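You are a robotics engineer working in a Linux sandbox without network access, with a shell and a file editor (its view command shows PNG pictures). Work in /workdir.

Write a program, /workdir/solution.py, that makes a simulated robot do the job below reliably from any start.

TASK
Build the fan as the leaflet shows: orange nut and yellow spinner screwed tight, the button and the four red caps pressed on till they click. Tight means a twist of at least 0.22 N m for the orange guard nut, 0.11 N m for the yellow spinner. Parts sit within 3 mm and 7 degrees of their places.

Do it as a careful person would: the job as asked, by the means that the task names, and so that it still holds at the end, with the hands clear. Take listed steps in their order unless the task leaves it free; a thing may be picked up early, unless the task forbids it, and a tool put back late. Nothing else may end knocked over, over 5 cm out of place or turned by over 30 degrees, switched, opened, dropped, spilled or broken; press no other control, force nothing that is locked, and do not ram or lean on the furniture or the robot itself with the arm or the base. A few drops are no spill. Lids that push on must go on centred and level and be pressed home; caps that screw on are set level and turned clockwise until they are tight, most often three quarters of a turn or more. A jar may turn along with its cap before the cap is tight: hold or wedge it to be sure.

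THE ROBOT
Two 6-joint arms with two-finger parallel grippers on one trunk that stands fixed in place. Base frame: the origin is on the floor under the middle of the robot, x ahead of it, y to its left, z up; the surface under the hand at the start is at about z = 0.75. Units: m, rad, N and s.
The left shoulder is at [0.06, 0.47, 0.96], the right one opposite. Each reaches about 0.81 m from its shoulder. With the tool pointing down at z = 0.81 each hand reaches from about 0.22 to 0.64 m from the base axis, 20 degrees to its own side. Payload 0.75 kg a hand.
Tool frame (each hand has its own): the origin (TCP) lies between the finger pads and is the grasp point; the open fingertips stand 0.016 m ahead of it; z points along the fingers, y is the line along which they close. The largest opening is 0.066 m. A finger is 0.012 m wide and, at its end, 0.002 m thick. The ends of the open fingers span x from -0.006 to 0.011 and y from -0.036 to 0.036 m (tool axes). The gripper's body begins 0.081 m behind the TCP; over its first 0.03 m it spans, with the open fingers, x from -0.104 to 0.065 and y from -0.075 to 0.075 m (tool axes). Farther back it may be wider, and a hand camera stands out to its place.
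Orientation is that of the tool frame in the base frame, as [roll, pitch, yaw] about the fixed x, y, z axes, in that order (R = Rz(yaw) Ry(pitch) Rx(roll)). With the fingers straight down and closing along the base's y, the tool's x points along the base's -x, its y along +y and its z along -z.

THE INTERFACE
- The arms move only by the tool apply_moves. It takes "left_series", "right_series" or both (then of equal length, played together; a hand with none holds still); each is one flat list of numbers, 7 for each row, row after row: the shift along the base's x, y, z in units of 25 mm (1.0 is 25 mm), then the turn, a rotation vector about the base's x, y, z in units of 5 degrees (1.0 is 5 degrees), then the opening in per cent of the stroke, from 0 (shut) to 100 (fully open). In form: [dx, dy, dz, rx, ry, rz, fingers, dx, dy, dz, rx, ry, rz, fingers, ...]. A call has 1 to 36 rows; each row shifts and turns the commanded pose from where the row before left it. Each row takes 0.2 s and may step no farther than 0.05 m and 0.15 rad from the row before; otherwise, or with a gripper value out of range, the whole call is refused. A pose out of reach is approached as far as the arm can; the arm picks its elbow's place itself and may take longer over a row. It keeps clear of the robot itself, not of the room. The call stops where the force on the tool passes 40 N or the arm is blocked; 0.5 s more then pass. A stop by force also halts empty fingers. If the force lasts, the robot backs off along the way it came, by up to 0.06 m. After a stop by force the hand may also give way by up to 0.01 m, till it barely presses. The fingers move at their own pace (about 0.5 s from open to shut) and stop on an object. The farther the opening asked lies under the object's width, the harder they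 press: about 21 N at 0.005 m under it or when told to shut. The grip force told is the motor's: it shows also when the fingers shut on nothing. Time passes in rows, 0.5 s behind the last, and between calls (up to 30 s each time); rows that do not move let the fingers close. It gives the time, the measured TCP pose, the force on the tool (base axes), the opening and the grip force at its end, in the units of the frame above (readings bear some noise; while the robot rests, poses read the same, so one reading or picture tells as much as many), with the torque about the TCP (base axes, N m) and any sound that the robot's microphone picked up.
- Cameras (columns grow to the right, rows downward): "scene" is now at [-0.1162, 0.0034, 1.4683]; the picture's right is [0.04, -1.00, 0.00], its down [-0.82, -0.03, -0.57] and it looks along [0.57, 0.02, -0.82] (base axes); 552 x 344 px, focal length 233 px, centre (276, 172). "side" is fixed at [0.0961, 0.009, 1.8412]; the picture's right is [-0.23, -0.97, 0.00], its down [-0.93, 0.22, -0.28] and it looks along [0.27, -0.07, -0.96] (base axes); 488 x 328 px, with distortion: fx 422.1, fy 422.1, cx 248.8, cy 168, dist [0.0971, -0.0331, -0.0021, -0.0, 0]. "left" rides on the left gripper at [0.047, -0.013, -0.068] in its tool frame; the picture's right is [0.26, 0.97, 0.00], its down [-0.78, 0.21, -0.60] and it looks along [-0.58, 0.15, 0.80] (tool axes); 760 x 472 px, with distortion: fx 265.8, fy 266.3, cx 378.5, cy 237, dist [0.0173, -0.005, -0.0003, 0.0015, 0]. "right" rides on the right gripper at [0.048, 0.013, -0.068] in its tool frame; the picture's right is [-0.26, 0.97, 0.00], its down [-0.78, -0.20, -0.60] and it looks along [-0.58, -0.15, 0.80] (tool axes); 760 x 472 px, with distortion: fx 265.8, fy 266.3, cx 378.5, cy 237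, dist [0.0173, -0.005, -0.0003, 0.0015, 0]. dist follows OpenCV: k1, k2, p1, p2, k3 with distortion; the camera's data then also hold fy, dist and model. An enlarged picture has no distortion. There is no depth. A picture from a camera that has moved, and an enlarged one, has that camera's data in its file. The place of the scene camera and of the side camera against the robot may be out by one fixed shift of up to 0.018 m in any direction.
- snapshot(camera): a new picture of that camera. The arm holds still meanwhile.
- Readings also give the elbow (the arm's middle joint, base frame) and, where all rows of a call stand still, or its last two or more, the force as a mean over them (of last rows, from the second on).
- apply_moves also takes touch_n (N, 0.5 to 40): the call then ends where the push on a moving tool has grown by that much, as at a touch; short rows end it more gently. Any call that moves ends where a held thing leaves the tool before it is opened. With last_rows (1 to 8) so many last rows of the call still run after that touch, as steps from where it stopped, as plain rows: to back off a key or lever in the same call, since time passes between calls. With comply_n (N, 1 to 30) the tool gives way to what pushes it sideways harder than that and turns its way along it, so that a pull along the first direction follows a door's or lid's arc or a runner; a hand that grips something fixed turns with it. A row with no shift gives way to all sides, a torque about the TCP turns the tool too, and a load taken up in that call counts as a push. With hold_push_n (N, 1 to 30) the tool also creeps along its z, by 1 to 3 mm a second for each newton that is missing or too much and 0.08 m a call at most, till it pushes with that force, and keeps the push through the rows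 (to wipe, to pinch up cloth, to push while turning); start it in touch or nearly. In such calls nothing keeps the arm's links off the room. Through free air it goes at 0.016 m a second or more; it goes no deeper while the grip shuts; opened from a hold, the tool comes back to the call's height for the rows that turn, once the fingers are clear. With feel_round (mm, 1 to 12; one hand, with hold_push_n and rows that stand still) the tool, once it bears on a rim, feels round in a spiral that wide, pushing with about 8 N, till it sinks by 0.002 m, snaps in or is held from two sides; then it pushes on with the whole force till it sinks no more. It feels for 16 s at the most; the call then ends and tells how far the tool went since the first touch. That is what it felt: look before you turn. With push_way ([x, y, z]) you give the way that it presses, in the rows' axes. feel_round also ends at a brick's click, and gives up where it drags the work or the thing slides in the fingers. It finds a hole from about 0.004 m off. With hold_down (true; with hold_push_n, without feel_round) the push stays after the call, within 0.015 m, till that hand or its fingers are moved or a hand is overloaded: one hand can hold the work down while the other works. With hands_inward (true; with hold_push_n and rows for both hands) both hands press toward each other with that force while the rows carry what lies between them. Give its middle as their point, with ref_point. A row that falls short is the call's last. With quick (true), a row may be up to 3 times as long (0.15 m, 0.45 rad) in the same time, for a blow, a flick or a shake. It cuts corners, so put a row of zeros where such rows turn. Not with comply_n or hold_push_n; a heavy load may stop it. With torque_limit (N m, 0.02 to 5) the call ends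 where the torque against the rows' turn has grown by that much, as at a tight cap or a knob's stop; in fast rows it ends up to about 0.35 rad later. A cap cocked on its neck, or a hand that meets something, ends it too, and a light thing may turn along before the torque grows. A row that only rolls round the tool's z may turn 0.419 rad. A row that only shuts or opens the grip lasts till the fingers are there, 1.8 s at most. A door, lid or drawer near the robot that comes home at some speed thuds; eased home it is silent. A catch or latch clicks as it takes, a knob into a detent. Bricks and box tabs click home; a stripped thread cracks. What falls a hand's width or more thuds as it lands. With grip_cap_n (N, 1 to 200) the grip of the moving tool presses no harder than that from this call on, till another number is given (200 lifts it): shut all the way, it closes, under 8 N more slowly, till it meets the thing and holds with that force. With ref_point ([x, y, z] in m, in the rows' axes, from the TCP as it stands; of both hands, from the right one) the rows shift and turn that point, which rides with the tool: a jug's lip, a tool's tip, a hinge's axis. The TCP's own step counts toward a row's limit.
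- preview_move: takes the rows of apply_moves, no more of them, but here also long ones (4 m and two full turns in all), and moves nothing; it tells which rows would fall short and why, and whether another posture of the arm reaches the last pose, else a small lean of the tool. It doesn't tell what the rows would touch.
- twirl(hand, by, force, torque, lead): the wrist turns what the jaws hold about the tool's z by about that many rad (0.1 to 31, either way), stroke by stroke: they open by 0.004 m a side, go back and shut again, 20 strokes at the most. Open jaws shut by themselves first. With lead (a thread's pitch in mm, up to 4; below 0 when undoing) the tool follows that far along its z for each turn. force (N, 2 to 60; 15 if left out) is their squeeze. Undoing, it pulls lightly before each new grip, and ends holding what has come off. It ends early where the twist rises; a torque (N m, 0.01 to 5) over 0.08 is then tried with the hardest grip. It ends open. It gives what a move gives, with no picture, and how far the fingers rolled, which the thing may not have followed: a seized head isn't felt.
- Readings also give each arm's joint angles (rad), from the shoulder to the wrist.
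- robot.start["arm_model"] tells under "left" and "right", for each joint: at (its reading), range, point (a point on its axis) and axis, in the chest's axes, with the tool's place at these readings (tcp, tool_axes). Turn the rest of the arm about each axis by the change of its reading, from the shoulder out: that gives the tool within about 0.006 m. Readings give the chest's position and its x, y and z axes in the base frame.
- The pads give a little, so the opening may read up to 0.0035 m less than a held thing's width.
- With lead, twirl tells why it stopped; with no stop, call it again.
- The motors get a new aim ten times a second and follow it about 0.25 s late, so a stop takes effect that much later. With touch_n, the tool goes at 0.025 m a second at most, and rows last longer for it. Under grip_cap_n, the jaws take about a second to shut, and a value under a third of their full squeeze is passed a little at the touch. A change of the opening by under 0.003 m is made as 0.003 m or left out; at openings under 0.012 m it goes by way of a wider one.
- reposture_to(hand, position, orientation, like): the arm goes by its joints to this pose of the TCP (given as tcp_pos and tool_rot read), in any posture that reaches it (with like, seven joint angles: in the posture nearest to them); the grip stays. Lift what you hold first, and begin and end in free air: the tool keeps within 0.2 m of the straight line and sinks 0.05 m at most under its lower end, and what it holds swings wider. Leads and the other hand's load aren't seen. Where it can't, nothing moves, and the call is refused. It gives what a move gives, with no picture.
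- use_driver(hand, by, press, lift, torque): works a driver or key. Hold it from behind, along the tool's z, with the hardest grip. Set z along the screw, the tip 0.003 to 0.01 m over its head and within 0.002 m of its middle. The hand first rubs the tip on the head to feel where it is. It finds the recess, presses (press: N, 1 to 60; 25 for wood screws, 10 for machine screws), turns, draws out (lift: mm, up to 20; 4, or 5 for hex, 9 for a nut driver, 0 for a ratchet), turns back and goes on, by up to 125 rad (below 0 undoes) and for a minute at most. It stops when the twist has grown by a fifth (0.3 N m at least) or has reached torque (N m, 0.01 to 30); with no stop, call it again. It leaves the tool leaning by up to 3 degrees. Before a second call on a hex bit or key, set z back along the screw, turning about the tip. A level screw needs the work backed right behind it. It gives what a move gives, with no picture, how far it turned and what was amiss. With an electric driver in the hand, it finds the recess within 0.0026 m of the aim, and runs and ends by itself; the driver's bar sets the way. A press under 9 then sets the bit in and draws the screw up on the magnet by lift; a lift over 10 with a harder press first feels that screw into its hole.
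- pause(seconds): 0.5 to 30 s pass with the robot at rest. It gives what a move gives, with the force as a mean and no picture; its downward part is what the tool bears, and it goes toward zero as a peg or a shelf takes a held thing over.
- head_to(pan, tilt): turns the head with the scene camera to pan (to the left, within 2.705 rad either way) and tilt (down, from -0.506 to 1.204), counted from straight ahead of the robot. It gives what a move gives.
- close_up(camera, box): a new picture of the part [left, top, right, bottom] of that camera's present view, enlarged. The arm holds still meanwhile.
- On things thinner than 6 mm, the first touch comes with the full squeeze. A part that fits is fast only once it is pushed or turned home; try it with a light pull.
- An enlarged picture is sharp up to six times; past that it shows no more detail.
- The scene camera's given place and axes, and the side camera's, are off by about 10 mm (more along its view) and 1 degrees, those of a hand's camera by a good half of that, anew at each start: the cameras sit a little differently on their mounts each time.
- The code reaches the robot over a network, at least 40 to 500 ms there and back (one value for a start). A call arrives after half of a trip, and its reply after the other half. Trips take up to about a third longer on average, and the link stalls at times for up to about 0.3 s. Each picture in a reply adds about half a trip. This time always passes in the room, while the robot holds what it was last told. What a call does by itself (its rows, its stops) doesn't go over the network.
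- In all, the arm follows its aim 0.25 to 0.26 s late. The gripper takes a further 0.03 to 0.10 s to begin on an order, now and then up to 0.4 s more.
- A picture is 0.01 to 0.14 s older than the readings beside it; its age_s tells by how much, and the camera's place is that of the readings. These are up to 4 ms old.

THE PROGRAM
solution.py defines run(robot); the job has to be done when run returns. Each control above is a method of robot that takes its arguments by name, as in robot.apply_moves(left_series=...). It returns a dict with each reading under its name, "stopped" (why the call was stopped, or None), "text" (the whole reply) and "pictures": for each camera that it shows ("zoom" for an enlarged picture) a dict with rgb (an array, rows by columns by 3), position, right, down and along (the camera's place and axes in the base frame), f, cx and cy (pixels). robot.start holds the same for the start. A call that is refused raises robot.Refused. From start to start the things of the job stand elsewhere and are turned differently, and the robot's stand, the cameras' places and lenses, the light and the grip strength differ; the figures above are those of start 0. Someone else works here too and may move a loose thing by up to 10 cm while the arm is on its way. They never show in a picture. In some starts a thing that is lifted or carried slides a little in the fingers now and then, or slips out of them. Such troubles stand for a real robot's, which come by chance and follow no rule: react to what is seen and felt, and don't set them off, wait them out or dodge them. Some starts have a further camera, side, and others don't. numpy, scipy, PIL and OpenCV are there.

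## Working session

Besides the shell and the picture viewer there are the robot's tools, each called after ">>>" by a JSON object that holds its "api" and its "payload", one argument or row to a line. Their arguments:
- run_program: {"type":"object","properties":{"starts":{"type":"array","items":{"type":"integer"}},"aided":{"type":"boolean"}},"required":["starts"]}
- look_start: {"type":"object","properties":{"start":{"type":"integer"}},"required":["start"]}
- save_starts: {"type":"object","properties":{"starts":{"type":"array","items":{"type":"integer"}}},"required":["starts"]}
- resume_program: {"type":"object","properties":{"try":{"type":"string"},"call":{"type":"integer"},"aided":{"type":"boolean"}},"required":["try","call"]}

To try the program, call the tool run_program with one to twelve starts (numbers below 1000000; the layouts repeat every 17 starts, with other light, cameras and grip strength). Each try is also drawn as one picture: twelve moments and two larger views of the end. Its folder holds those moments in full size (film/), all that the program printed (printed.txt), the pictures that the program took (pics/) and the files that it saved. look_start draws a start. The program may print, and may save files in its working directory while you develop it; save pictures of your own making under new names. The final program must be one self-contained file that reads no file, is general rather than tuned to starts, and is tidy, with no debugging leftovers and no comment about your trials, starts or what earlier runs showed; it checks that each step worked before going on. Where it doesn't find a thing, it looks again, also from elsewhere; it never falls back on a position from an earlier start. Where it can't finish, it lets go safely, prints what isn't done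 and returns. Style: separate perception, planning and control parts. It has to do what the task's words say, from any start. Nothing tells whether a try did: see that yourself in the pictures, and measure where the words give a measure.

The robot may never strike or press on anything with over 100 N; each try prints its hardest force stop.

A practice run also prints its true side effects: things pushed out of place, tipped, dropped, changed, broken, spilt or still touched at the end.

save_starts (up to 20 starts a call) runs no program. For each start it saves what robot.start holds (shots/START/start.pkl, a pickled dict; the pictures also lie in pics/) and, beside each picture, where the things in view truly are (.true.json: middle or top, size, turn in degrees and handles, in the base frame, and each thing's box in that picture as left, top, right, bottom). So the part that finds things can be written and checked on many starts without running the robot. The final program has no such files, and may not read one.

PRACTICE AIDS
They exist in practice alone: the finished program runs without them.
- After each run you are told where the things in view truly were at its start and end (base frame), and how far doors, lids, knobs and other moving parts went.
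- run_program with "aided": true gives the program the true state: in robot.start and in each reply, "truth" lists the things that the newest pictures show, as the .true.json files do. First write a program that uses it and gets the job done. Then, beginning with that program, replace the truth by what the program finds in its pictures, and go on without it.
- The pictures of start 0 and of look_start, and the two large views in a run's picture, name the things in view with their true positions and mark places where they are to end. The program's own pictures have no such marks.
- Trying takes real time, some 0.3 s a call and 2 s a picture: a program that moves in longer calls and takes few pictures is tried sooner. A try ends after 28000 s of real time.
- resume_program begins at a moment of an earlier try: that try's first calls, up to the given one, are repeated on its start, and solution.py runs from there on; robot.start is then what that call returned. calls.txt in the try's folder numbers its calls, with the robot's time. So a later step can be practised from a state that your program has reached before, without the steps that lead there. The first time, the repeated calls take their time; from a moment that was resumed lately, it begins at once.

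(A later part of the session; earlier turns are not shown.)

```bash
cd /workdir; cat src/f_track.py src/f_unseated.py src/g_calibration.py
```

```text
# ======================================================================================
# Perception: finding the parts and the fan
# ======================================================================================

LEAST_SCORE = {FOOT: 0.35, REAR: 0.2, FRONT: 0.13, GUARDS: 0.13, PROPELLER: 0.45, NUT: 0.22, SPINNER: 0.35,
               BUTTON: 0.25, CAP: 0.35}
LEAST_SHARE = 0.4
LEVEL = np.array([0.4, 0.4, 5]) * DEG       # how far a part that stands on the board may be turned from a guess


def lying_pose(kind):
    """A part on its side over the origin, its top towards x."""
    return pose([-kind.height / 2, 0, kind.radius], rot_y(np.pi / 2))


def middle_of(kind, place):
    return apply(place, kind.height / 2 * UP)


def settled(kind, place):
    """Where a part ends up on the board once it is let go at a pose just over it."""
    if tilt_of(place) < 1:
        return lifted(righted(place), BOARD_TOP - place[2, 3])
    return pose(np.r_[middle_of(kind, place)[:2], BOARD_TOP], rot_z(heading(place[:3, 2]))) @ lying_pose(kind)


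def end_for_end(kind, place):
    return place @ pose(kind.height * UP, rot_y(np.pi))


def stances(kind, point, world):
    """The ways in which a small part may rest over a point, likeliest first, as (pose, doubt of the turn) pairs."""
    beyond, doubt = world.beyond_board(point), 6 * MM
    if beyond < doubt:
        yield pose(np.r_[point[:2], BOARD_TOP]), LEVEL * [1, 1, 0.01]
    if beyond > kind.radius - doubt:
        yield pose(np.r_[point[:2], TABLE_TOP]), LEVEL * [1, 1, 0.01]
    if -doubt < beyond < kind.radius + doubt:
        outwards = unit([world.beyond_board(point + 1e-3 * axis) - beyond for axis in np.eye(3)])
        slope = np.arcsin((BOARD_TOP - TABLE_TOP) / (1.4 * kind.radius))
        leaning = pose(rotation=rot(np.cross(UP, outwards) * slope))
        middle = np.r_[point[:2], TABLE_TOP + kind.radius * np.sin(slope) + kind.height / 2 * np.cos(slope)]
        yield shifted(leaning, middle - middle_of(kind, leaning)), np.array([10, 10, 0.05]) * DEG
    for yaw in np.arange(12) * 30 * DEG:
        yield pose(np.r_[point[:2], world.floor(point)], rot_z(yaw)) @ lying_pose(kind), np.array([2, 2, 15]) * DEG


def settle_small(shot, kind, point, world, others):
    """Fits a small part that was seen over a point, whichever way it rests."""
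    best = None
    for rank, (guess, turn) in enumerate(stances(kind, point, world)):
        fit = measure(shot, kind, guess, others, np.array([5, 5, 1]) * MM, turn, 5 * MM)
        fit.share -= 0.04 * (tilt_of(guess) > 1)
        if best is None or fit.share > best.share + 0.02:
            best = fit
        if best.share > 0.93 and rank == 0:
            break
    return best


def hole_contrast(shot, kind, place, height):
    """How much the middle of one end of a knob differs in colour from the ring around it."""
    rings = [np.c_[circle(radius, 16), np.full(16, height)] for radius in (1 * MM, 2.2 * MM, 5 * MM, 6 * MM)]
    rgb = shot.colours(apply(place, np.array(rings)))[0]
    return float(np.abs(np.log(rgb[:2].sum(-1) + 20) - np.log(np.median(rgb[2:].sum(-1)) + 20)).mean())


def right_way_round(shot, kind, place):
    """Turns a knob's pose end for end if the end that faces the camera shows that it is the other one."""
    facing_share = unit(shot.camera[:3, 3] - middle_of(kind, place)) @ place[:3, 2]
    if kind is NUT or abs(facing_share) < 0.3:
        return place
    top_shows = facing_share > 0
    holed = hole_contrast(shot, kind, place, kind.height * top_shows) > 0.2
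    return end_for_end(kind, place) if holed == top_shows else place


def fit_candidate(shot, kind, place, world, others):
    """Fits a part at a place that a search has turned up."""
    if kind in SMALL:
        return settle_small(shot, kind, place[:3, 3], world, others)
    astride = world.beyond_board(place[:3, 3]) > -kind.radius and kind is not FOOT
    shift, turn = np.array([5, 5, 3 if astride else 1]) * MM, 4 * DEG if astride else LEVEL
    return measure(shot, kind, place, others, shift, turn, 7 * MM)


def refit(shot, world, part):
    """The best fit for a loose part that should be near its known place; None if nothing like it shows there."""
    kind, others = part.kind, world.without(part).parts
    point = middle_of(kind, part.place)
    floor = np.r_[point[:2], world.floor(point)]
    yaws = heading(part.place[:3, 0]) + np.arange(-3, 4) * 4 * DEG if kind.period else None
    found = [place for score, place in search(shot, kind, floor, (0.025, 0.025), yaws) if score > LEAST_SCORE[kind]]
    if kind in SMALL:
        found = sorted(found, key=lambda place: length(place[:2, 3] - point[:2])) + [pose(floor)]
    fits = [fit_candidate(shot, kind, place, world, others) for place in found[:1] if not world.is_astray(part)]
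    if not fits or fits[0].share < 0.9:
        fits.append(measure(shot, kind, part.place, others, 4 * MM, 5 * DEG, 6 * MM))
        fits[-1].share -= 0.05
    best = max(fits, key=lambda fit: fit.share)
    return best if best.share > LEAST_SHARE + 0.15 * (kind in SMALL) else None


def refind(shot, world, part):
    """The present pose of a loose part, turned like its known one where it looks the same; None if it is gone."""
    fit, kind = refit(shot, world, part), part.kind
    if fit is None or kind not in SMALL:
        return fit and fit.place
    place = fit.place if fit.place[:3, 2] @ part.place[:3, 2] > -0.7 else end_for_end(kind, fit.place)
    place = right_way_round(shot, kind, place)
    return pose(place[:3, 3], rot_between(part.place[:3, 2], place[:3, 2]) @ part.place[:3, :3])


def still_there(shot, world, part):
    fit = measure(shot, part.kind, part.place, world.without(part).parts, 1.5 * MM, 1 * DEG, 4 * MM)
    return fit.share > (0.7 if part.kind in SMALL else 0.35 if part.kind is FRONT else 0.5)


def accounted_for(shot, kind, place, parts):
    """Whether what was found at a place lies within one of these parts, or in line with one as the camera sees it."""
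    eye, point = shot.camera[:3, 3], middle_of(kind, place)
    for part in parts:
        middle = middle_of(part.kind, part.place)
        if part.kind is not FOOT and length(middle - point) < 0.7 * max(part.kind.radius, kind.radius) + 6 * MM:
            return True
        if part.kind.paint == kind.paint and length(np.cross(middle - eye, unit(point - eye))) < part.kind.radius + 5 * MM:
            return True
    ray = apply(inverse(shot.camera), point)
    return bool(first_hits(ray[None] / ray[2], shot.bodies(parts))[0][0] < ray[2]) and kind in SMALL


def missing_kinds(world):
    return [kind for kind in (REAR, PROPELLER, FRONT, NUT, SPINNER, CAP, BUTTON)
            for _ in range(sum(s.kind is kind for s in world.steps_left) - sum(p.kind is kind for p in world.loose))]


def is_other_guard(shot, world, kind, fit):
    """Whether a fit of one guard is rather a view of the other one."""
    other = {REAR: FRONT, FRONT: REAR}.get(kind)
    rival = other and refit(shot, world, Part(other, settled(other, fit.place)))
    return bool(rival) and rival.share > fit.share + 0.05


def find_missing(shot, world, kinds, least=0.5):
    """Adds to the world whichever of its missing parts of these kinds the shot shows."""
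    for kind in kinds:
        for score, place in search(shot, kind, world.board[:3, 3], BOARD_HALF + [0.07, 0.14]):
            if kind not in missing_kinds(world) or score < LEAST_SCORE[kind]:
                break
            if not accounted_for(shot, kind, place, world.parts):
                fit = fit_candidate(shot, kind, place, world, world.parts)
                if fit.share > (0.3 if kind is FRONT else least) and not is_other_guard(shot, world, kind, fit):
                    world.loose.append(Part(kind, fit.place))


def as_one(parts):
    """Parts as one kind, in the frame of the first."""
    frame = inverse(parts[0].place)
    return Kind("group", joined(*((part.kind.mesh, frame @ part.place) for part in parts)), parts[0].kind.paint)


def track_fan(shot, world, within, load=()):
    """Brings the fan's pose up to date, which may be this far off. Tells whether the fan was found."""
    anchor = world.on_fan(REAR) or world.foot
    kind = GUARDS if world.on_fan(FRONT) else anchor.kind
    others = [part for part in (*world.parts, *load) if part is not anchor and (kind, part.kind) != (GUARDS, FRONT)]
    guess = righted(anchor.place)
    guess[2, 3] = BOARD_TOP + (anchor.kind is REAR) * STEPS[1].home[2, 3]
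    shift, turn, reach, least = np.array([3, 3, 1]) * MM, LEVEL, 3 * MM, LEAST_SHARE
    if within > 5 * MM:
        turns = min(kind.period / 2, 12 * within)
        found = search(shot, kind, guess[:3, 3], (within, within), heading(guess[:3, 0]) + np.arange(-turns, turns, 0.06))
        if not found or found[0][0] < 0.5 * LEAST_SCORE[kind]:
            return False
        guess, reach = found[0][1], 6 * MM
        moved = guess @ inverse(anchor.place)
        others = [Part(part.kind, moved @ part.place) if part in world.fan else part for part in others]
    elif any(part.kind in (REAR, FRONT) for part in load):
        shift, turn, reach, least = np.array([1, 1, 0.7]) * MM, 0.5 * DEG, 2 * MM, 0.25
    shape = as_one([anchor, world.on_fan(FRONT)]) if kind is GUARDS else kind
    fit = measure(shot, shape, guess, others, shift, turn, reach)
    if fit.share < least or fit.count < 40:
        return False
    world.move_fan(fit.place @ inverse(anchor.place))
    return True


def seated_pose(shot, world, step, guess):
    """The pose of a part that has been let go over its seat; None if it does not show there."""
    play = 0.6 if step.kind in SMALL else 2
    shift, turn, best = np.array([play, play, 4]) * MM, np.array([2, 2, 3]) * DEG, None
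    for yaw in np.arange(0, 90, 6) * DEG if step.kind is PROPELLER else [0.0]:
        fit = measure(shot, step.kind, guess @ pose(rotation=rot_z(yaw)), world.parts, shift, turn, 4 * MM)
        best = fit if best is None or fit.share > best.share else best
        if best.share > 0.8:
            break
    return best.place if best.share > LEAST_SHARE else None


def is_seated(step, error):
    """Whether a part with this pose in the frame of its home is on its seat, though perhaps not yet fastened."""
    tilt, turn = (7 * DEG, np.inf) if step.kind in SMALL or step.kind is PROPELLER else (2.2 * DEG, 4 * DEG)
    return (length(error[:2, 3]) < 3.5 * MM and error[2, 3] < step.rest + 3.5 * MM and tilt_of(error) < tilt
            and abs(heading(error[:3, 0])) < turn)


def held_pose(shot, kind, held, others):
    """A held part's pose in the tool frame; None if it does not show. It may have drooped or slid in the fingers."""
    shift, turn = np.array([3, 0.4, 3]) * MM, np.array([1, 5, 2]) * DEG
    if kind is REAR:
        shift, turn = np.array([5, 2, 8]) * MM, np.array([6, 6, 3]) * DEG
    best = None
    for scale in (1, 3):
        fit = measure(shot, kind, shot.tool @ held, others, scale * shift, scale * turn, scale * 4 * MM, shot.tool[:3, :3])
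        best = fit if best is None or fit.share > best.share + 0.03 else best
        if best.share > 0.85:
            break
    return inverse(shot.tool) @ best.place if best.share > LEAST_SHARE else None

# ======================================================================================
# Perception: finding a part that has fallen onto something
# ======================================================================================

VOXEL = 5 * MM


def paint_votes(shot, paint, points, parts):
    """How much each of an array of points shows a paint that these known parts do not account for."""
    view, flat = shot.views[0], points.reshape(-1, points.shape[-2], 3)
    known = np.zeros(view.rgb.shape[:2], np.uint8)
    for part in parts:
        mesh = part.kind.mesh
        quads = apply(inverse(shot.camera) @ part.place, mesh.points)[mesh.faces[mesh.paints == paint]]
        for quad in view.project(quads[quads[..., 2].min(1) > 0.02]):
            cv2.fillConvexPoly(known, np.round(quad).astype(np.int32), 1)
    pixels = view.project(apply(inverse(shot.camera), flat)).astype(np.float32)
    known = cv2.remap(cv2.dilate(known, np.ones((3, 3))), pixels, None, cv2.INTER_NEAREST)
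    rgb, seen = shot.colours(flat)
    return (likeness(rgb, paint) * seen * (known == 0)).reshape(points.shape[:-1])


def attitudes(kind, steepest, spacing):
    """Rotations, about evenly spaced, that lean a part by up to an angle."""
    leans = [level(way) * lean for lean in np.arange(0, steepest + 1e-6, spacing)
             for way in np.linspace(0, 2 * np.pi, max(1, round(2 * np.pi * np.sin(lean) / spacing)), endpoint=False)]
    return [rot(lean) @ rot_z(yaw) for lean in leans for yaw in np.arange(0, kind.period or 0.1, 15 * DEG)]


def stray_places(shots, world, kind, centre):
    """Poses, likeliest first, at which several shots agree on a part somewhere over the table."""
    half = np.array([0.3, 0.6]) if kind in SMALL else np.full(2, 0.2 + kind.radius / 2)
    layer = level_grid(np.r_[centre[:2], TABLE_TOP], half, VOXEL)
    points = layer + np.arange(56)[:, None, None, None] * VOXEL * UP
    votes = sum(paint_votes(shot, kind.paint, points, world.parts) for shot in shots)
    votes *= apply(inverse(world.board), layer)[..., 0] < BOARD_HALF[0] + 0.03
    spectrum, cloud, found = fft.rfftn(votes.astype(np.float32)), cloud_of(kind.mesh), []
    for rotation in [np.eye(3)] if kind in SMALL else attitudes(kind, 60 * DEG, 12 * DEG):
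        shape = np.zeros(votes.shape, np.float32)
        np.add.at(shape, tuple(np.round(cloud @ rotation.T / VOXEL).astype(int).T[::-1]), 1 / len(cloud))
        scores = fft.irfftn(spectrum * fft.rfftn(shape).conj(), votes.shape)
        for _ in range(3 if kind in SMALL else 1):
            best = np.unravel_index(np.argmax(scores), scores.shape)
            found.append((float(scores[best]), pose(points[best], rotation)))
            scores[tuple(slice(max(0, k - 8), k + 9) for k in best)] = 0
    return [place for score, place in sorted(found, key=lambda pair: -pair[0]) if score > 0.6]


def all_ways_round(kind, middle):
    return [pose(middle - kind.height / 2 * turn[:, 2], turn) for turn in attitudes(kind, 90 * DEG, 30 * DEG)]


def fit_stray(shots, world, kind, guesses):
    """The pose near one of several guesses that all shots bear out best; None if none of them shows the part."""
    best, best_share = None, 0.35 if kind is FRONT else 0.5
    for place in guesses:
        cover, fits = spread(5 * MM, 15 * DEG), []
        for reach, shot in itertools.product((8 * MM, 3 * MM), shots):
            fit = measure_with(shot, kind, place, world.parts, cover, reach)
            if fit.count > 20:
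                place, cover = fit.place, fit.cover + spread(1.5 * MM, 2 * DEG)
            fits.append(fit)
        shares = sorted(fit.share for fit in fits[len(shots):] if fit.count > 20)
        if len(shares) > 1 and np.mean(shares[-3:]) > best_share:
            best, best_share = place, np.mean(shares[-3:])
    if best is not None and kind in SMALL:
        for shot in shots:
            best = right_way_round(shot, kind, best)
    return best

# ======================================================================================
# Perception: where the cameras and the joints truly stand
# ======================================================================================

JOINT_DOUBT = np.array([1.0, 1.0, 1.0, 2.0, 2.0, 2.0]) * DEG
HAND_MOUNT_DOUBT = np.repeat([6 * MM, 0.6 * DEG], 3)
SCENE_MOUNT_DOUBT = np.repeat([20 * MM, 1.2 * DEG], 3)


class Lens:
    """A camera's true place, on a hand's tool or else in the room, and the errors of that arm's readings."""

    def __init__(self, told, chain=None):
        self.told, self.chain = told, chain
        self.errors = np.zeros(12)      # the step from the told mount to the true one; true less read joint angles
        self.doubt = np.r_[HAND_MOUNT_DOUBT if chain else SCENE_MOUNT_DOUBT, JOINT_DOUBT]
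        self.gains = np.ones(3)

    @property
    def mount(self):
        return nudged(self.told, self.errors[:6])

    def angles(self, view):
        return self.chain.solve(view.told @ inverse(self.told)) + self.errors[6:]

    def carrier(self, view):
        """The true pose of what carried the camera when it took a view."""
        return self.chain.forward(self.angles(view)) if self.chain else np.eye(4)

    def shot(self, views, opening=None):
        fingers = [(finger_mesh(opening), inverse(self.mount))] if self.chain else []
        carrier = self.carrier(views[0])
        return Shot(views, carrier @ self.mount, carrier, fingers)

    def slopes(self, view, point):
        """How the errors shift and turn a thing that is seen at a point."""
        carrier, slope = self.carrier(view), np.zeros((6, 12))
        axes = carrier[:3, :3]
        slope[:3, :3] = slope[3:, 3:6] = axes
        slope[:3, 3:6] = np.cross(axes.T, point - (carrier @ self.mount)[:3, 3]).T
        if self.chain:
            slope[:, 6:] = self.chain.jacobian(self.angles(view), apply(inverse(carrier), point))
        return slope


@dataclass
class Sighting:
    """A fit in a camera's frame: of a part at rest, or of the hand's own fingers if part is None."""
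    lens: Lens
    view: View
    fit: Fit
    part: object = None


def sight_fingers(lens, view, opening, first):
    """A sighting of the fingers, which a first look has to seek in a wider range; None if they do not show well."""
    mesh, guess = finger_mesh(opening), inverse(lens.mount)
    offsets = level_grid(np.zeros(3), [8.5 * MM * first] * 2, 8 * MM).reshape(-1, 3)
    fits = [fit_shape([view], mesh, guess, spread(8 * MM, 1 * DEG), (), 6 * MM if first else 3 * MM, shifted(guess, offset))
            for offset in offsets]
    best = max(fits, key=lambda fit: fit.share)
    return Sighting(lens, view, best) if best.share > 0.8 else None


def sight_landmark(lens, shot, part, others, within):
    """A sighting of a large part that may be this far from its known place; None if it does not show well."""
    seen = apply(inverse(shot.camera), part.place[:3, 3])
    if seen[2] < 0.05 or not shot.views[0].inside(shot.views[0].project(seen), 20) or (lens.chain and length(seen) > 0.5):
        return None
    guess = part.place
    if within > 12 * MM:
        found = search(shot, part.kind, np.r_[guess[:2, 3], BOARD_TOP], (within, within),
                       heading(guess[:3, 0]) + np.arange(-2, 3) * 0.08)
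        if not found or found[0][0] < LEAST_SCORE[part.kind]:
            return None
        guess = found[0][1]
    fit = measure(shot, part.kind, guess, others, 20 * MM, 5 * DEG, min(within, 10 * MM))
    good = fit.share > LEAST_SHARE and fit.count > 50
    return Sighting(lens, shot.views[0], fit.moved(inverse(shot.camera)), part) if good else None


def sighting_terms(sighting):
    """How far a sighting puts its thing from where it is thought to be; the slope and covariance of that."""
    lens, view = sighting.lens, sighting.view
    carrier = lens.carrier(view)
    seen = sighting.fit.moved(carrier @ lens.mount)
    slope, distance = lens.slopes(view, seen.place[:3, 3]), length(sighting.fit.place[:3, 3])
    if sighting.part is None:
        slope[:, 6:] = 0
        return difference(seen.place, carrier), slope, seen.cover + spread(0.1 * MM, 1 * DEG)
    cover = seen.cover + spread(0.15 * MM + distance / 1000, 0.2 * DEG)
    ray = seen.place[:3, 3] - (carrier @ lens.mount)[:3, 3]
    cover[:3, :3] += np.outer(ray, ray) / 400 ** 2
    return difference(seen.place, sighting.part.place), slope, cover


def calibrate(lenses, sightings):
    """Finds the errors of all lenses and the poses of the sighted parts, which stand on the board as a rule."""
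    parts = list(dict.fromkeys(s.part for s in sightings if s.part))
    first = dict(zip(lenses + parts, np.cumsum([0] + [12] * len(lenses) + [6] * len(parts))))
    size = 12 * len(lenses) + 6 * len(parts)
    for tolerance in (1e3, 30, 10, 4, 2, 2, 2):
        normal, right = np.eye(size) * 1e-3, np.zeros(size)

        def add(miss, cover, slopes, robust=True):
            slope = np.zeros((len(miss), size))
            for thing, block in slopes.items():
                slope[:, first[thing]:first[thing] + block.shape[1]] = block
            weight = np.linalg.inv(cover)
            if robust:
                weight /= 1 + miss @ weight @ miss / len(miss) / tolerance ** 2
            normal[:] += slope.T @ weight @ slope
            right[:] -= slope.T @ weight @ miss

        for lens in lenses:
            add(lens.errors, np.diag(lens.doubt ** 2), {lens: np.eye(12)}, robust=False)
        for part in parts:
            lean = rotvec(rot_between(UP, part.place[:3, 2]))[:2]
            add(np.r_[part.place[2, 3] - BOARD_TOP, lean], np.diag([0.7 * MM, 0.15 * DEG, 0.15 * DEG]) ** 2,
                {part: np.eye(6)[2:5]})
        for sighting in sightings:
            miss, slope, cover = sighting_terms(sighting)
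            add(miss, cover, {sighting.lens: slope, **({sighting.part: -np.eye(6)} if sighting.part else {})})
        step = np.linalg.solve(normal, right)
        for lens in lenses:
            lens.errors += step[first[lens]:][:12]
        for part in parts:
            part.place = nudged(part.place, step[first[part]:][:6])
```

```bash
cd /workdir; cat src/h_room.py src/i_holds.py
```

```text
# ======================================================================================
# Planning: room for the hand, and routes
# ======================================================================================

AMPLE = 25 * MM             # more room than this is of no further use
FOREARM_RADIUS = 45 * MM
# A finger's sections from the palm to the tip: z, least and greatest x, and thickness.
FINGER_SECTIONS = np.array([(-81, -24, 26, 52), (-38, -21, 24, 46), (-24, -16, 16.4, 19.7), (16, -3, 9.5, 2.5)]) * MM
# The low and high corners of the camera and of the gripper's body, with y folded to its size.
HAND_BOXES = np.array([[(26, 0, -90), (72, 38, -52)], [(-104, 0, -200), (65, 75, -81)]]) * MM
HAND_CLOUD = np.vstack([cloud_of(finger_mesh(50 * MM), spacing=10 * MM)] + [
    np.stack(np.meshgrid(*np.linspace([low[0], -high[1], low[2]], high, 8).T), -1).reshape(-1, 3)
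    for low, high in HAND_BOXES])


def surroundings(board):
    """Points on what stands around the board: the leaflet and the tub behind it, the furniture beside the table."""
    rise, y = np.meshgrid(np.arange(0, 0.28, 0.02), np.arange(-0.6, 0.6, 0.02))
    behind = np.stack([BOARD_HALF[0] + 0.03 + 0.5 * rise, y, rise], -1).reshape(-1, 3)
    rise, x = np.meshgrid(np.arange(0, 0.13, 0.02), np.arange(-0.1, 0.3, 0.02))
    beside = np.stack([x, np.full_like(x, BOARD_HALF[1] + 0.18), rise], -1).reshape(-1, 3)
    return apply(board, np.vstack([behind, beside, beside * [1, -1, 1]]))


class Obstacles:
    """Everything that a hand has to keep clear of."""

    def __init__(self, world, walls=True):
        self.world = world
        self.tree = cKDTree(np.vstack([world.cloud()] + [surroundings(world.board)] * walls))
        self.high = self.tree.data[self.tree.data[:, 2] > BOARD_TOP + 0.07][::3]

    def hand_room(self, tool, opening):
        """The least distance from the hand to a thing."""
        points = (self.tree.data - tool[:3, 3]) @ tool[:3, :3]
        x, y, z = points[(points[:, 2] < FINGER_SECTIONS[-1, 0] + AMPLE) & (np.abs(points[:, 1]) < 0.11)].T
        y = np.abs(y)
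        depth, back, front, thickness = FINGER_SECTIONS.T
        outside = [[np.maximum(np.interp(z, depth, back) - x, x - np.interp(z, depth, front)),
                    np.maximum(opening / 2 - y, y - opening / 2 - np.interp(z, depth, thickness)), z - depth[-1]]]
        outside += [[np.maximum(low[k] - v, v - high[k]) for k, v in enumerate((x, y, z))] for low, high in HAND_BOXES]
        return float(np.sqrt((np.maximum(outside, 0) ** 2).sum(1).min(initial=AMPLE ** 2)))

    def floor_room(self, tool, opening):
        """How high the fingertips, or with a margin the rest of the hand, are above the board or the table."""
        depth, back, front, _ = FINGER_SECTIONS[-1]
        tips = [(x, y, depth) for x in (back, front) for y in (-opening / 2, opening / 2)]
        corners = [(x, y, high[2]) for low, high in HAND_BOXES for x in (low[0], high[0]) for y in (-high[1], high[1])]
        points = apply(tool, tips + corners)
        return float((points[:, 2] - self.world.floor(points) - np.repeat([0, 5 * MM], [4, 8])).min())

    def forearm_room(self, chain, tool):
        elbow, wrist = chain.joints(chain.solve(tool))
        points, bone = self.high - elbow, wrist - elbow
        aside = points - np.outer(np.clip(points @ bone / (bone @ bone), 0, 1), bone)
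        return float(np.linalg.norm(aside, axis=1).min(initial=np.inf) - FOREARM_RADIUS)

    def room(self, chain, tool, opening, load=None):
        """The least room for an arm and for a load, given as points in the tool frame."""
        rooms = [self.hand_room(tool, opening), self.floor_room(tool, opening), self.forearm_room(chain, tool),
                 deck_room(tool) + 5 * MM]
        if load is not None:
            points = apply(tool, load)
            rooms += [self.tree.query(points, distance_upper_bound=AMPLE)[0].min(), points[:, 2].min() - BOARD_TOP]
        return min(rooms)

    def crowding(self, tool, opening, chain=None):
        """A cost for a hand that works at a pose; infinite where it does not fit."""
        if self.floor_room(tool, opening) < 0.5 * MM or chain and self.forearm_room(chain, tool) < 10 * MM:
            return np.inf
        room = self.hand_room(tool, opening)
        return 3 * shortfall(room, 7 * MM) ** 2 if room > 1 * MM else np.inf


def rows_for(chain, start, end, speed):
    """How many rows a move between joint angles needs at a speed, 1 being the briskest."""
    step, turn = difference(chain.forward(end), chain.forward(start)), np.abs(end - start)
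    return int(np.ceil(max(length(step[:3]) / 0.03, turn[:3].max() / 0.06, turn[3:].max() / 0.1,
                           length(step[3:]) / 0.11, 1e-3) / speed))


def line(chain, start, target, speed):
    """Joint angles along a straight line from joint angles to a pose."""
    tool = chain.forward(start)
    step, count = difference(target, tool), rows_for(chain, start, chain.solve(target), speed)
    return [chain.solve(nudged(tool, step * k / count)) for k in range(1, count + 1)]


def arc(chain, start, target, speed):
    """Joint angles that change evenly from joint angles to those of a pose, gently at both ends."""
    end = chain.solve(target)
    count = rows_for(chain, start, end, speed) + 1
    while True:
        shares = np.interp(np.arange(count + 1), [0, 1, max(count - 1, 1), count], [0, 0.5, count - 1.4, count - 0.9])
        path = start + np.outer(shares / shares[-1], end - start)
        poses = [chain.forward(q) for q in path]
        steps = np.array([difference(a, b) for a, b in zip(poses, poses[1:])])
        if np.linalg.norm(steps[:, 3:], axis=1).max() < 0.125 and np.linalg.norm(steps[:, :3], axis=1).max() < 0.036:
            return list(path[1:])
        count += 2


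def plan_route(chain, start, target, obstacles, opening, load=None, speed=1.0):
    """Joint angles from joint angles to a pose, over whatever is in the way; None if there is no way."""
    ends = [chain.forward(start), target]
    end_rooms = [obstacles.room(chain, end, opening, load) - 2 * MM for end in ends]

    def clear(angles):
        tool = chain.forward(angles)
        near_ends = [room + 0.3 * length(tool[:3, 3] - end[:3, 3]) for room, end in zip(end_rooms, ends)]
        return obstacles.room(chain, tool, opening, load) >= min(20 * MM, *near_ends)

    for height in np.arange(min(end[2, 3] for end in ends), 1.16, 0.025):
        first, last = (chain.drawn_in(lifted(end, height - end[2, 3])) if end[2, 3] < height else None for end in ends)
        path = [start]
        if first is not None:
            path += line(chain, start, first, 0.7 * speed)
            path += path[-1:]
        path += arc(chain, path[-1], target if last is None else last, speed)
        if last is not None:
            path += path[-1:] + line(chain, path[-1], target, 0.7 * speed)
        if all(clear(b) and clear((a + b) / 2) for a, b in zip(path, path[1:])):
            return path[1:]
    return None

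# ======================================================================================
# Planning: how to hold a part and where to take it
# ======================================================================================

FULL_OPENING = 66 * MM
LOOK_BACK = 55 * MM         # how far short of a part the hand stops to look at it
HOVER = 12 * MM             # how high a part is held over its seat for the last look
STEEPEST = 38 * DEG         # how far the hand can lean just above the board
RELAY_COST = 3.0
LYING_COST = 12.0
YAWS = np.arange(24) * 15 * DEG


@dataclass
class Grip:
    """Where the pads take a part."""
    height: float
    width: float
    gap: float = 14 * MM    # how much wider the fingers open to pass it
    radius: float = 0.0     # how far from its axis

    @property
    def wide(self):
        return min(FULL_OPENING, self.width + self.gap)

    @property
    def loose(self):
        """The opening that just frees the part."""
        return self.width + 8 * MM


GRIPS = {FOOT: Grip(107 * MM, 27 * MM), REAR: Grip(36 * MM, 5 * MM, 23 * MM, 85.5 * MM),
         FRONT: Grip(51 * MM, 40 * MM), PROPELLER: Grip(24.5 * MM, 32.2 * MM), NUT: Grip(10 * MM, 47.7 * MM),
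         SPINNER: Grip(12 * MM, 27 * MM), BUTTON: Grip(11 * MM, 22 * MM), CAP: Grip(12 * MM, 16 * MM)}


def hold_pose(kind, side, tilt, hand=1):
    """The tool's pose in a part's frame. A leaning hand holds nearer to its tips, which keeps them off the floor."""
    grip, rotation = GRIPS[kind], facing(side, tilt)
    pad = np.array([3.6, 0, 11 + 3 * np.sin(2 * tilt) ** 2]) * MM
    height = grip.height if abs(tilt) < 2 else kind.height - grip.height
    return pose(height * UP + hand * grip.radius * level(side + np.pi / 2) - rotation @ pad, rotation)


def likenesses(kind):
    """The turns about its axis that make no difference to a part's fit."""
    return turns_about_z(np.arange(4) * np.pi / 2 if kind in (REAR, FRONT) else YAWS)


@functools.cache
def holds_of(kind):
    """The tilts of the distinct ways to hold a part, and their poses by way and by likeness."""
    tilts = [0, 8, 15, 22, 28, 33, 38, 42] + [52, 58, 90, 142, 148] * (kind in SMALL)
    ways = list(itertools.product(YAWS[:6] if kind in (REAR, FRONT) else [0.0],
                                  np.unique(np.outer(tilts, [DEG, -DEG])), (1, -1) if kind is REAR else (1,)))
    return np.array([way[1] for way in ways]), np.array([likenesses(kind) @ hold_pose(kind, *way) for way in ways])


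def tilt_cost(tilts):
    steepness = (np.minimum(np.abs(tilts), 50 * DEG) / (30 * DEG)) ** 2
    return 0.5 * (steepness + steepness ** 2) * np.where(tilts < 0, 1.3, 1)


def add_crowding(costs, obstacles, tools, opening, chain=None):
    for index in zip(*np.nonzero(np.isfinite(costs))):
        costs[index] += obstacles.crowding(tools[index], opening, chain)
    return costs


def pick_costs(chain, kind, tools, obstacles=None):
    """What it costs to take or leave a part at each of an array of tool poses."""
    costs = chain.strain(tools) + 0.2 * chain.strain(backed(tools, LOOK_BACK)) + 5 * tools[..., 2, 1] ** 2
    costs[tools[..., 2, 2] > -np.cos(48 * DEG)] = np.inf
    return add_crowding(costs, obstacles, tools, GRIPS[kind].wide, chain) if obstacles else costs


def seat_costs(chain, step, tools, obstacles=None):
    """What it costs to bring a part home with each of an array of tool poses."""
    costs = chain.strain(lifted(tools, step.over + HOVER)) + 0.2 * chain.strain(tools)
    costs[tools[..., 2, 2] > -np.cos(48 * DEG)] = np.inf
    return add_crowding(costs, obstacles, tools, GRIPS[step.kind].loose, chain) if obstacles else costs


@functools.cache
def seat_crowding(step):
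    """The crowding of each of a part's holds at its seat, which is the same wherever the fan stands."""
    place = pose(WORK_PLACE)
    obstacles = Obstacles(World(place, None, []).before(step, place), walls=False)
    tools = place @ step.home @ holds_of(step.kind)[1]
    costs = np.where(tools[..., 2, 2] < -np.cos(48 * DEG), 0, np.inf)
    return add_crowding(costs, obstacles, tools, GRIPS[step.kind].loose)


def seat_costs_by_way(chain, step, foot_place, obstacles=None):
    tilts, holds = holds_of(step.kind)
    costs = seat_costs(chain, step, foot_place @ step.home @ holds, obstacles)
    return (costs if obstacles else costs + seat_crowding(step)).min(1) + tilt_cost(tilts)


@dataclass
class Transfer:
    """A part to be taken by an arm with a hold; it goes to a spot on the board, or else to a step's seat."""
    cost: float
    side: str = None
    part: Part = None
    hold: np.ndarray = None
    spot: np.ndarray = None
    step: Step = None


NO_TRANSFER = Transfer(np.inf)


def cheapest(plans):
    return min([NO_TRANSFER, *plans], key=lambda plan: plan.cost)


def plan_fitting(chains, world, parts, step):
    """The best way to take one of these parts straight to its seat."""
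    holds, obstacles, plans = holds_of(step.kind)[1], Obstacles(world), []
    for side, chain in chains.items():
        seats = seat_costs_by_way(chain, step, world.foot.place, obstacles)
        ways = np.flatnonzero(np.isfinite(seats))
        for part in parts if len(ways) else []:
            costs = pick_costs(chain, part.kind, part.place @ holds[ways], obstacles) + seats[ways, None]
            best = np.unravel_index(np.argmin(costs), costs.shape)
            plans.append(Transfer(costs[best], side, part, holds[ways][best], step=step))
    return cheapest(plans)


def plan_seating(chain, world, step, held):
    """The turn about its axis with which a part in the hand is best brought home; None if there is none."""
    turns = likenesses(step.kind) if step.kind in (REAR, FRONT) else turns_about_z(np.arange(72) * 5 * DEG)
    tools = world.seat(step) @ turns @ inverse(held)
    costs = seat_costs(chain, step, tools, Obstacles(world))
    return turns[np.argmin(costs)] if np.isfinite(costs.min()) else None


def plan_push(chains, world, step):
    """How the shut fingertips are best set on the top of a part at its home."""
    obstacles, plans = Obstacles(world.before(step, world.foot.place)), []
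    tips = np.array([3.6 * MM, 0, FINGER_SECTIONS[-1, 0]])
    for (side, chain), tilt in itertools.product(chains.items(), np.array([0, 10, 20, 30, 40]) * DEG):
        holds = np.array([pose(step.kind.height * UP - facing(yaw, tilt) @ tips, facing(yaw, tilt)) for yaw in YAWS])
        tools = world.seat(step) @ holds
        costs = add_crowding(chain.strain(lifted(tools, 15 * MM)) + tilt_cost(tilt), obstacles, tools, 0.0, chain)
        plans.append(Transfer(costs.min(), side, world.fitted[step], holds[np.argmin(costs)], step=step))
    return cheapest(plans)


def plan_viewpoint(chains, world, point, axis=None):
    """An arm and a pose from which its camera sees a point from close by, along an axis if one is given."""
    obstacles, sight = Obstacles(world), unit(np.array([-47.0, 0, 68]))
    rotations = [facing(yaw, tilt * DEG) for yaw in YAWS for tilt in (-15, 0, 15, 30)]
    tools = np.array([pose(point - distance * turn @ sight, turn) for turn in rotations for distance in (0.08, 0.12, 0.16)])
    rays = tools[:, :3, :3] @ sight
    blocked = obstacles.tree.query(point - rays[:, None] * np.linspace(0.04, 0.16, 13)[:, None])[0].min(1) < 10 * MM
    costs = 20 * np.linalg.norm(tools[:, :3, 3] - point, axis=1) + 4 * blocked
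    costs += 4 * (1 + rays[:, 2]) if axis is None else 12 * shortfall(np.abs(rays @ axis), 0.65)
    options = [(cost, side, tool) for side, chain in chains.items() for cost, tool in zip(costs + chain.strain(tools), tools)]
    for cost, side, tool in sorted(options, key=lambda option: option[0]):
        if np.isfinite(cost) and obstacles.room(chains[side], tool, FULL_OPENING) > 15 * MM:
            return side, tool
    return None, None


def plan_lowering(chain, world, kind, spot, hold, held):
    """The tool's pose for setting down a part that lies in the hand otherwise than the planned hold has it."""
    planned, obstacles = spot @ hold, Obstacles(world)
    righting = rotvec(rot_between((planned @ held)[:3, 2], spot[:3, 2]))
    for share in (1.0, 0.5, 0.0):
        tool = nudged(planned, np.r_[0, 0, 0, share * righting])
        points = apply(tool @ held, kind.mesh.points)
        tool = shifted(tool, np.r_[(spot - tool @ held)[:2, 3], (world.floor(points) - points[:, 2]).max()])
        if np.isfinite(chain.strain(tool) + obstacles.crowding(tool, GRIPS[kind].wide, chain)):
            break
    return tool


def resting_pose(kind, tilt):
    """How a part that is held with a tilt is set down: upright or on its side, or at a lean that it drops back from."""
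    lying = abs(tilt) > 70 * DEG
    rotation = rot_y(np.sign(tilt) * max(lying * np.pi / 2, abs(tilt) - STEEPEST))
    middle, lowest = rotation[0, 2] * kind.height / 2, (kind.mesh.points @ rotation[2]).min()
    return pose([-middle * lying, 0, -lowest], rotation)


def free_spots(kind, board, taken):
    """Places on the board where a part can stand clear of these points, and what their nearness costs."""
    margin = [55 * MM, -61 * MM] if kind is FRONT else min(kind.radius, 40 * MM) + 15 * MM
    spots = apply(board, level_grid(np.zeros(3), BOARD_HALF - margin, 20 * MM).reshape(-1, 3))
    gaps = cKDTree(taken[:, :2]).query(spots[:, :2])[0] - kind.radius
    return spots[gaps > 15 * MM], 2 * shortfall(gaps[gaps > 15 * MM], 60 * MM) ** 2


class Prospect:
    """How a part could be taken on from one place or another once its turn has come, with the foot at a station."""

    def __init__(self, chains, world, part, station):
        steps = world.steps_for(part.kind)
        self.chains, self.kind = chains, part.kind
        self.world = world.before(steps[0], station).without(part)
        self.obstacles = Obstacles(self.world)
        self.seats = {side: np.min([seat_costs_by_way(chain, step, station) for step in steps], 0)
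                      for side, chain in chains.items()}

    def cost(self, place, exact=True):
        """The cost of taking it to its seat if it stands, else of standing it up."""
        tilts, holds = holds_of(self.kind)
        best = np.inf
        for side, chain in self.chains.items():
            after = self.seats[side] if tilt_of(place) < 1 else np.where(np.abs(tilts) < 70 * DEG, LYING_COST, np.inf)
            ways = np.isfinite(after)
            picks = pick_costs(chain, self.kind, place @ holds[ways], self.obstacles if exact else None)
            best = (picks + after[ways, None]).min(initial=best)
        return best


def relay_options(chain, side, part, picks, spots, spot_costs):
    """Ways for an arm to set a part down, costed as if nothing else stood near the spot."""
    tilts, holds = holds_of(part.kind)
    ways = np.flatnonzero(np.isfinite(picks.min(1)))
    if not len(ways):
        return
    chosen = holds[ways, np.argmin(picks[ways], 1)]
    tools = turns_about_z(YAWS) @ np.array([resting_pose(part.kind, tilts[way]) @ holds[way, 0] for way in ways])[:, None]
    way_costs = picks.min(1) + tilt_cost(tilts) + LYING_COST * (np.abs(tilts) > 70 * DEG)
    for spot, spot_cost in zip(spots, spot_costs):
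        costs = pick_costs(chain, part.kind, shifted(tools, spot)) + way_costs[ways, None]
        for way, turn in zip(*np.unravel_index(np.argsort(costs, None)[:24:4], costs.shape)):
            place = shifted(tools[way, turn], spot) @ inverse(chosen[way])
            yield Transfer(costs[way, turn] + spot_cost, side, part, chosen[way], place)


def plan_relay(chains, world, part, station, keep_clear=()):
    """The best way to set a part down so that it can be fitted when the foot is at a station."""
    kind, prospect, rest = part.kind, Prospect(chains, world, part, station), world.without(part)
    now, meanwhile = Obstacles(world), Obstacles(rest)
    spots, costs = free_spots(kind, world.board, np.vstack([rest.cloud(), prospect.world.cloud(), *keep_clear]))
    costs += np.linalg.norm(spots - part.place[:3, 3], axis=1) + [prospect.cost(pose(spot), False) for spot in spots]
    options = [plan for side, chain in chains.items() for plan in relay_options(
        chain, side, part, pick_costs(chain, kind, part.place @ holds_of(kind)[1], now), spots, costs)]
    plans = []
    for plan in sorted(options, key=lambda plan: plan.cost):
        if len(plans) == 20 or plan.cost >= cheapest(plans).cost:
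            break
        plan.cost += meanwhile.crowding(plan.spot @ plan.hold, GRIPS[kind].wide, chains[plan.side])
        if np.isfinite(plan.cost):
            rest_place = settled(kind, plan.spot)
            plan.cost += prospect.cost(rest_place) - min(prospect.cost(rest_place, False), LYING_COST)
            plans += [plan] * bool(np.isfinite(plan.cost))
    return cheapest(plans)


def plan_fetching(chains, world, part, station, keep_clear=()):
    """A relay for a part, or else for one that stands in the way of the hand that would take it."""
    plan = plan_relay(chains, world, part, station, keep_clear)
    if plan.part:
        return plan
    plan = plan_relay(chains, World(world.board, world.foot, [part], world.fitted), part, station, keep_clear)
    if not plan.part:
        return plan
    tool = part.place @ plan.hold
    hand = apply(tool, HAND_CLOUD)
    for other in sorted(world.without(part).loose, key=lambda other: length((other.place - part.place)[:3, 3])):
        if Obstacles(World(world.board, other, []), walls=False).hand_room(tool, GRIPS[part.kind].wide) < 5 * MM:
            low = hand[hand[:, 2] < BOARD_TOP + other.kind.height]
            plan = plan_relay(chains, world, other, station, [low, *keep_clear])
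            if plan.part:
                return plan
    return NO_TRANSFER
```

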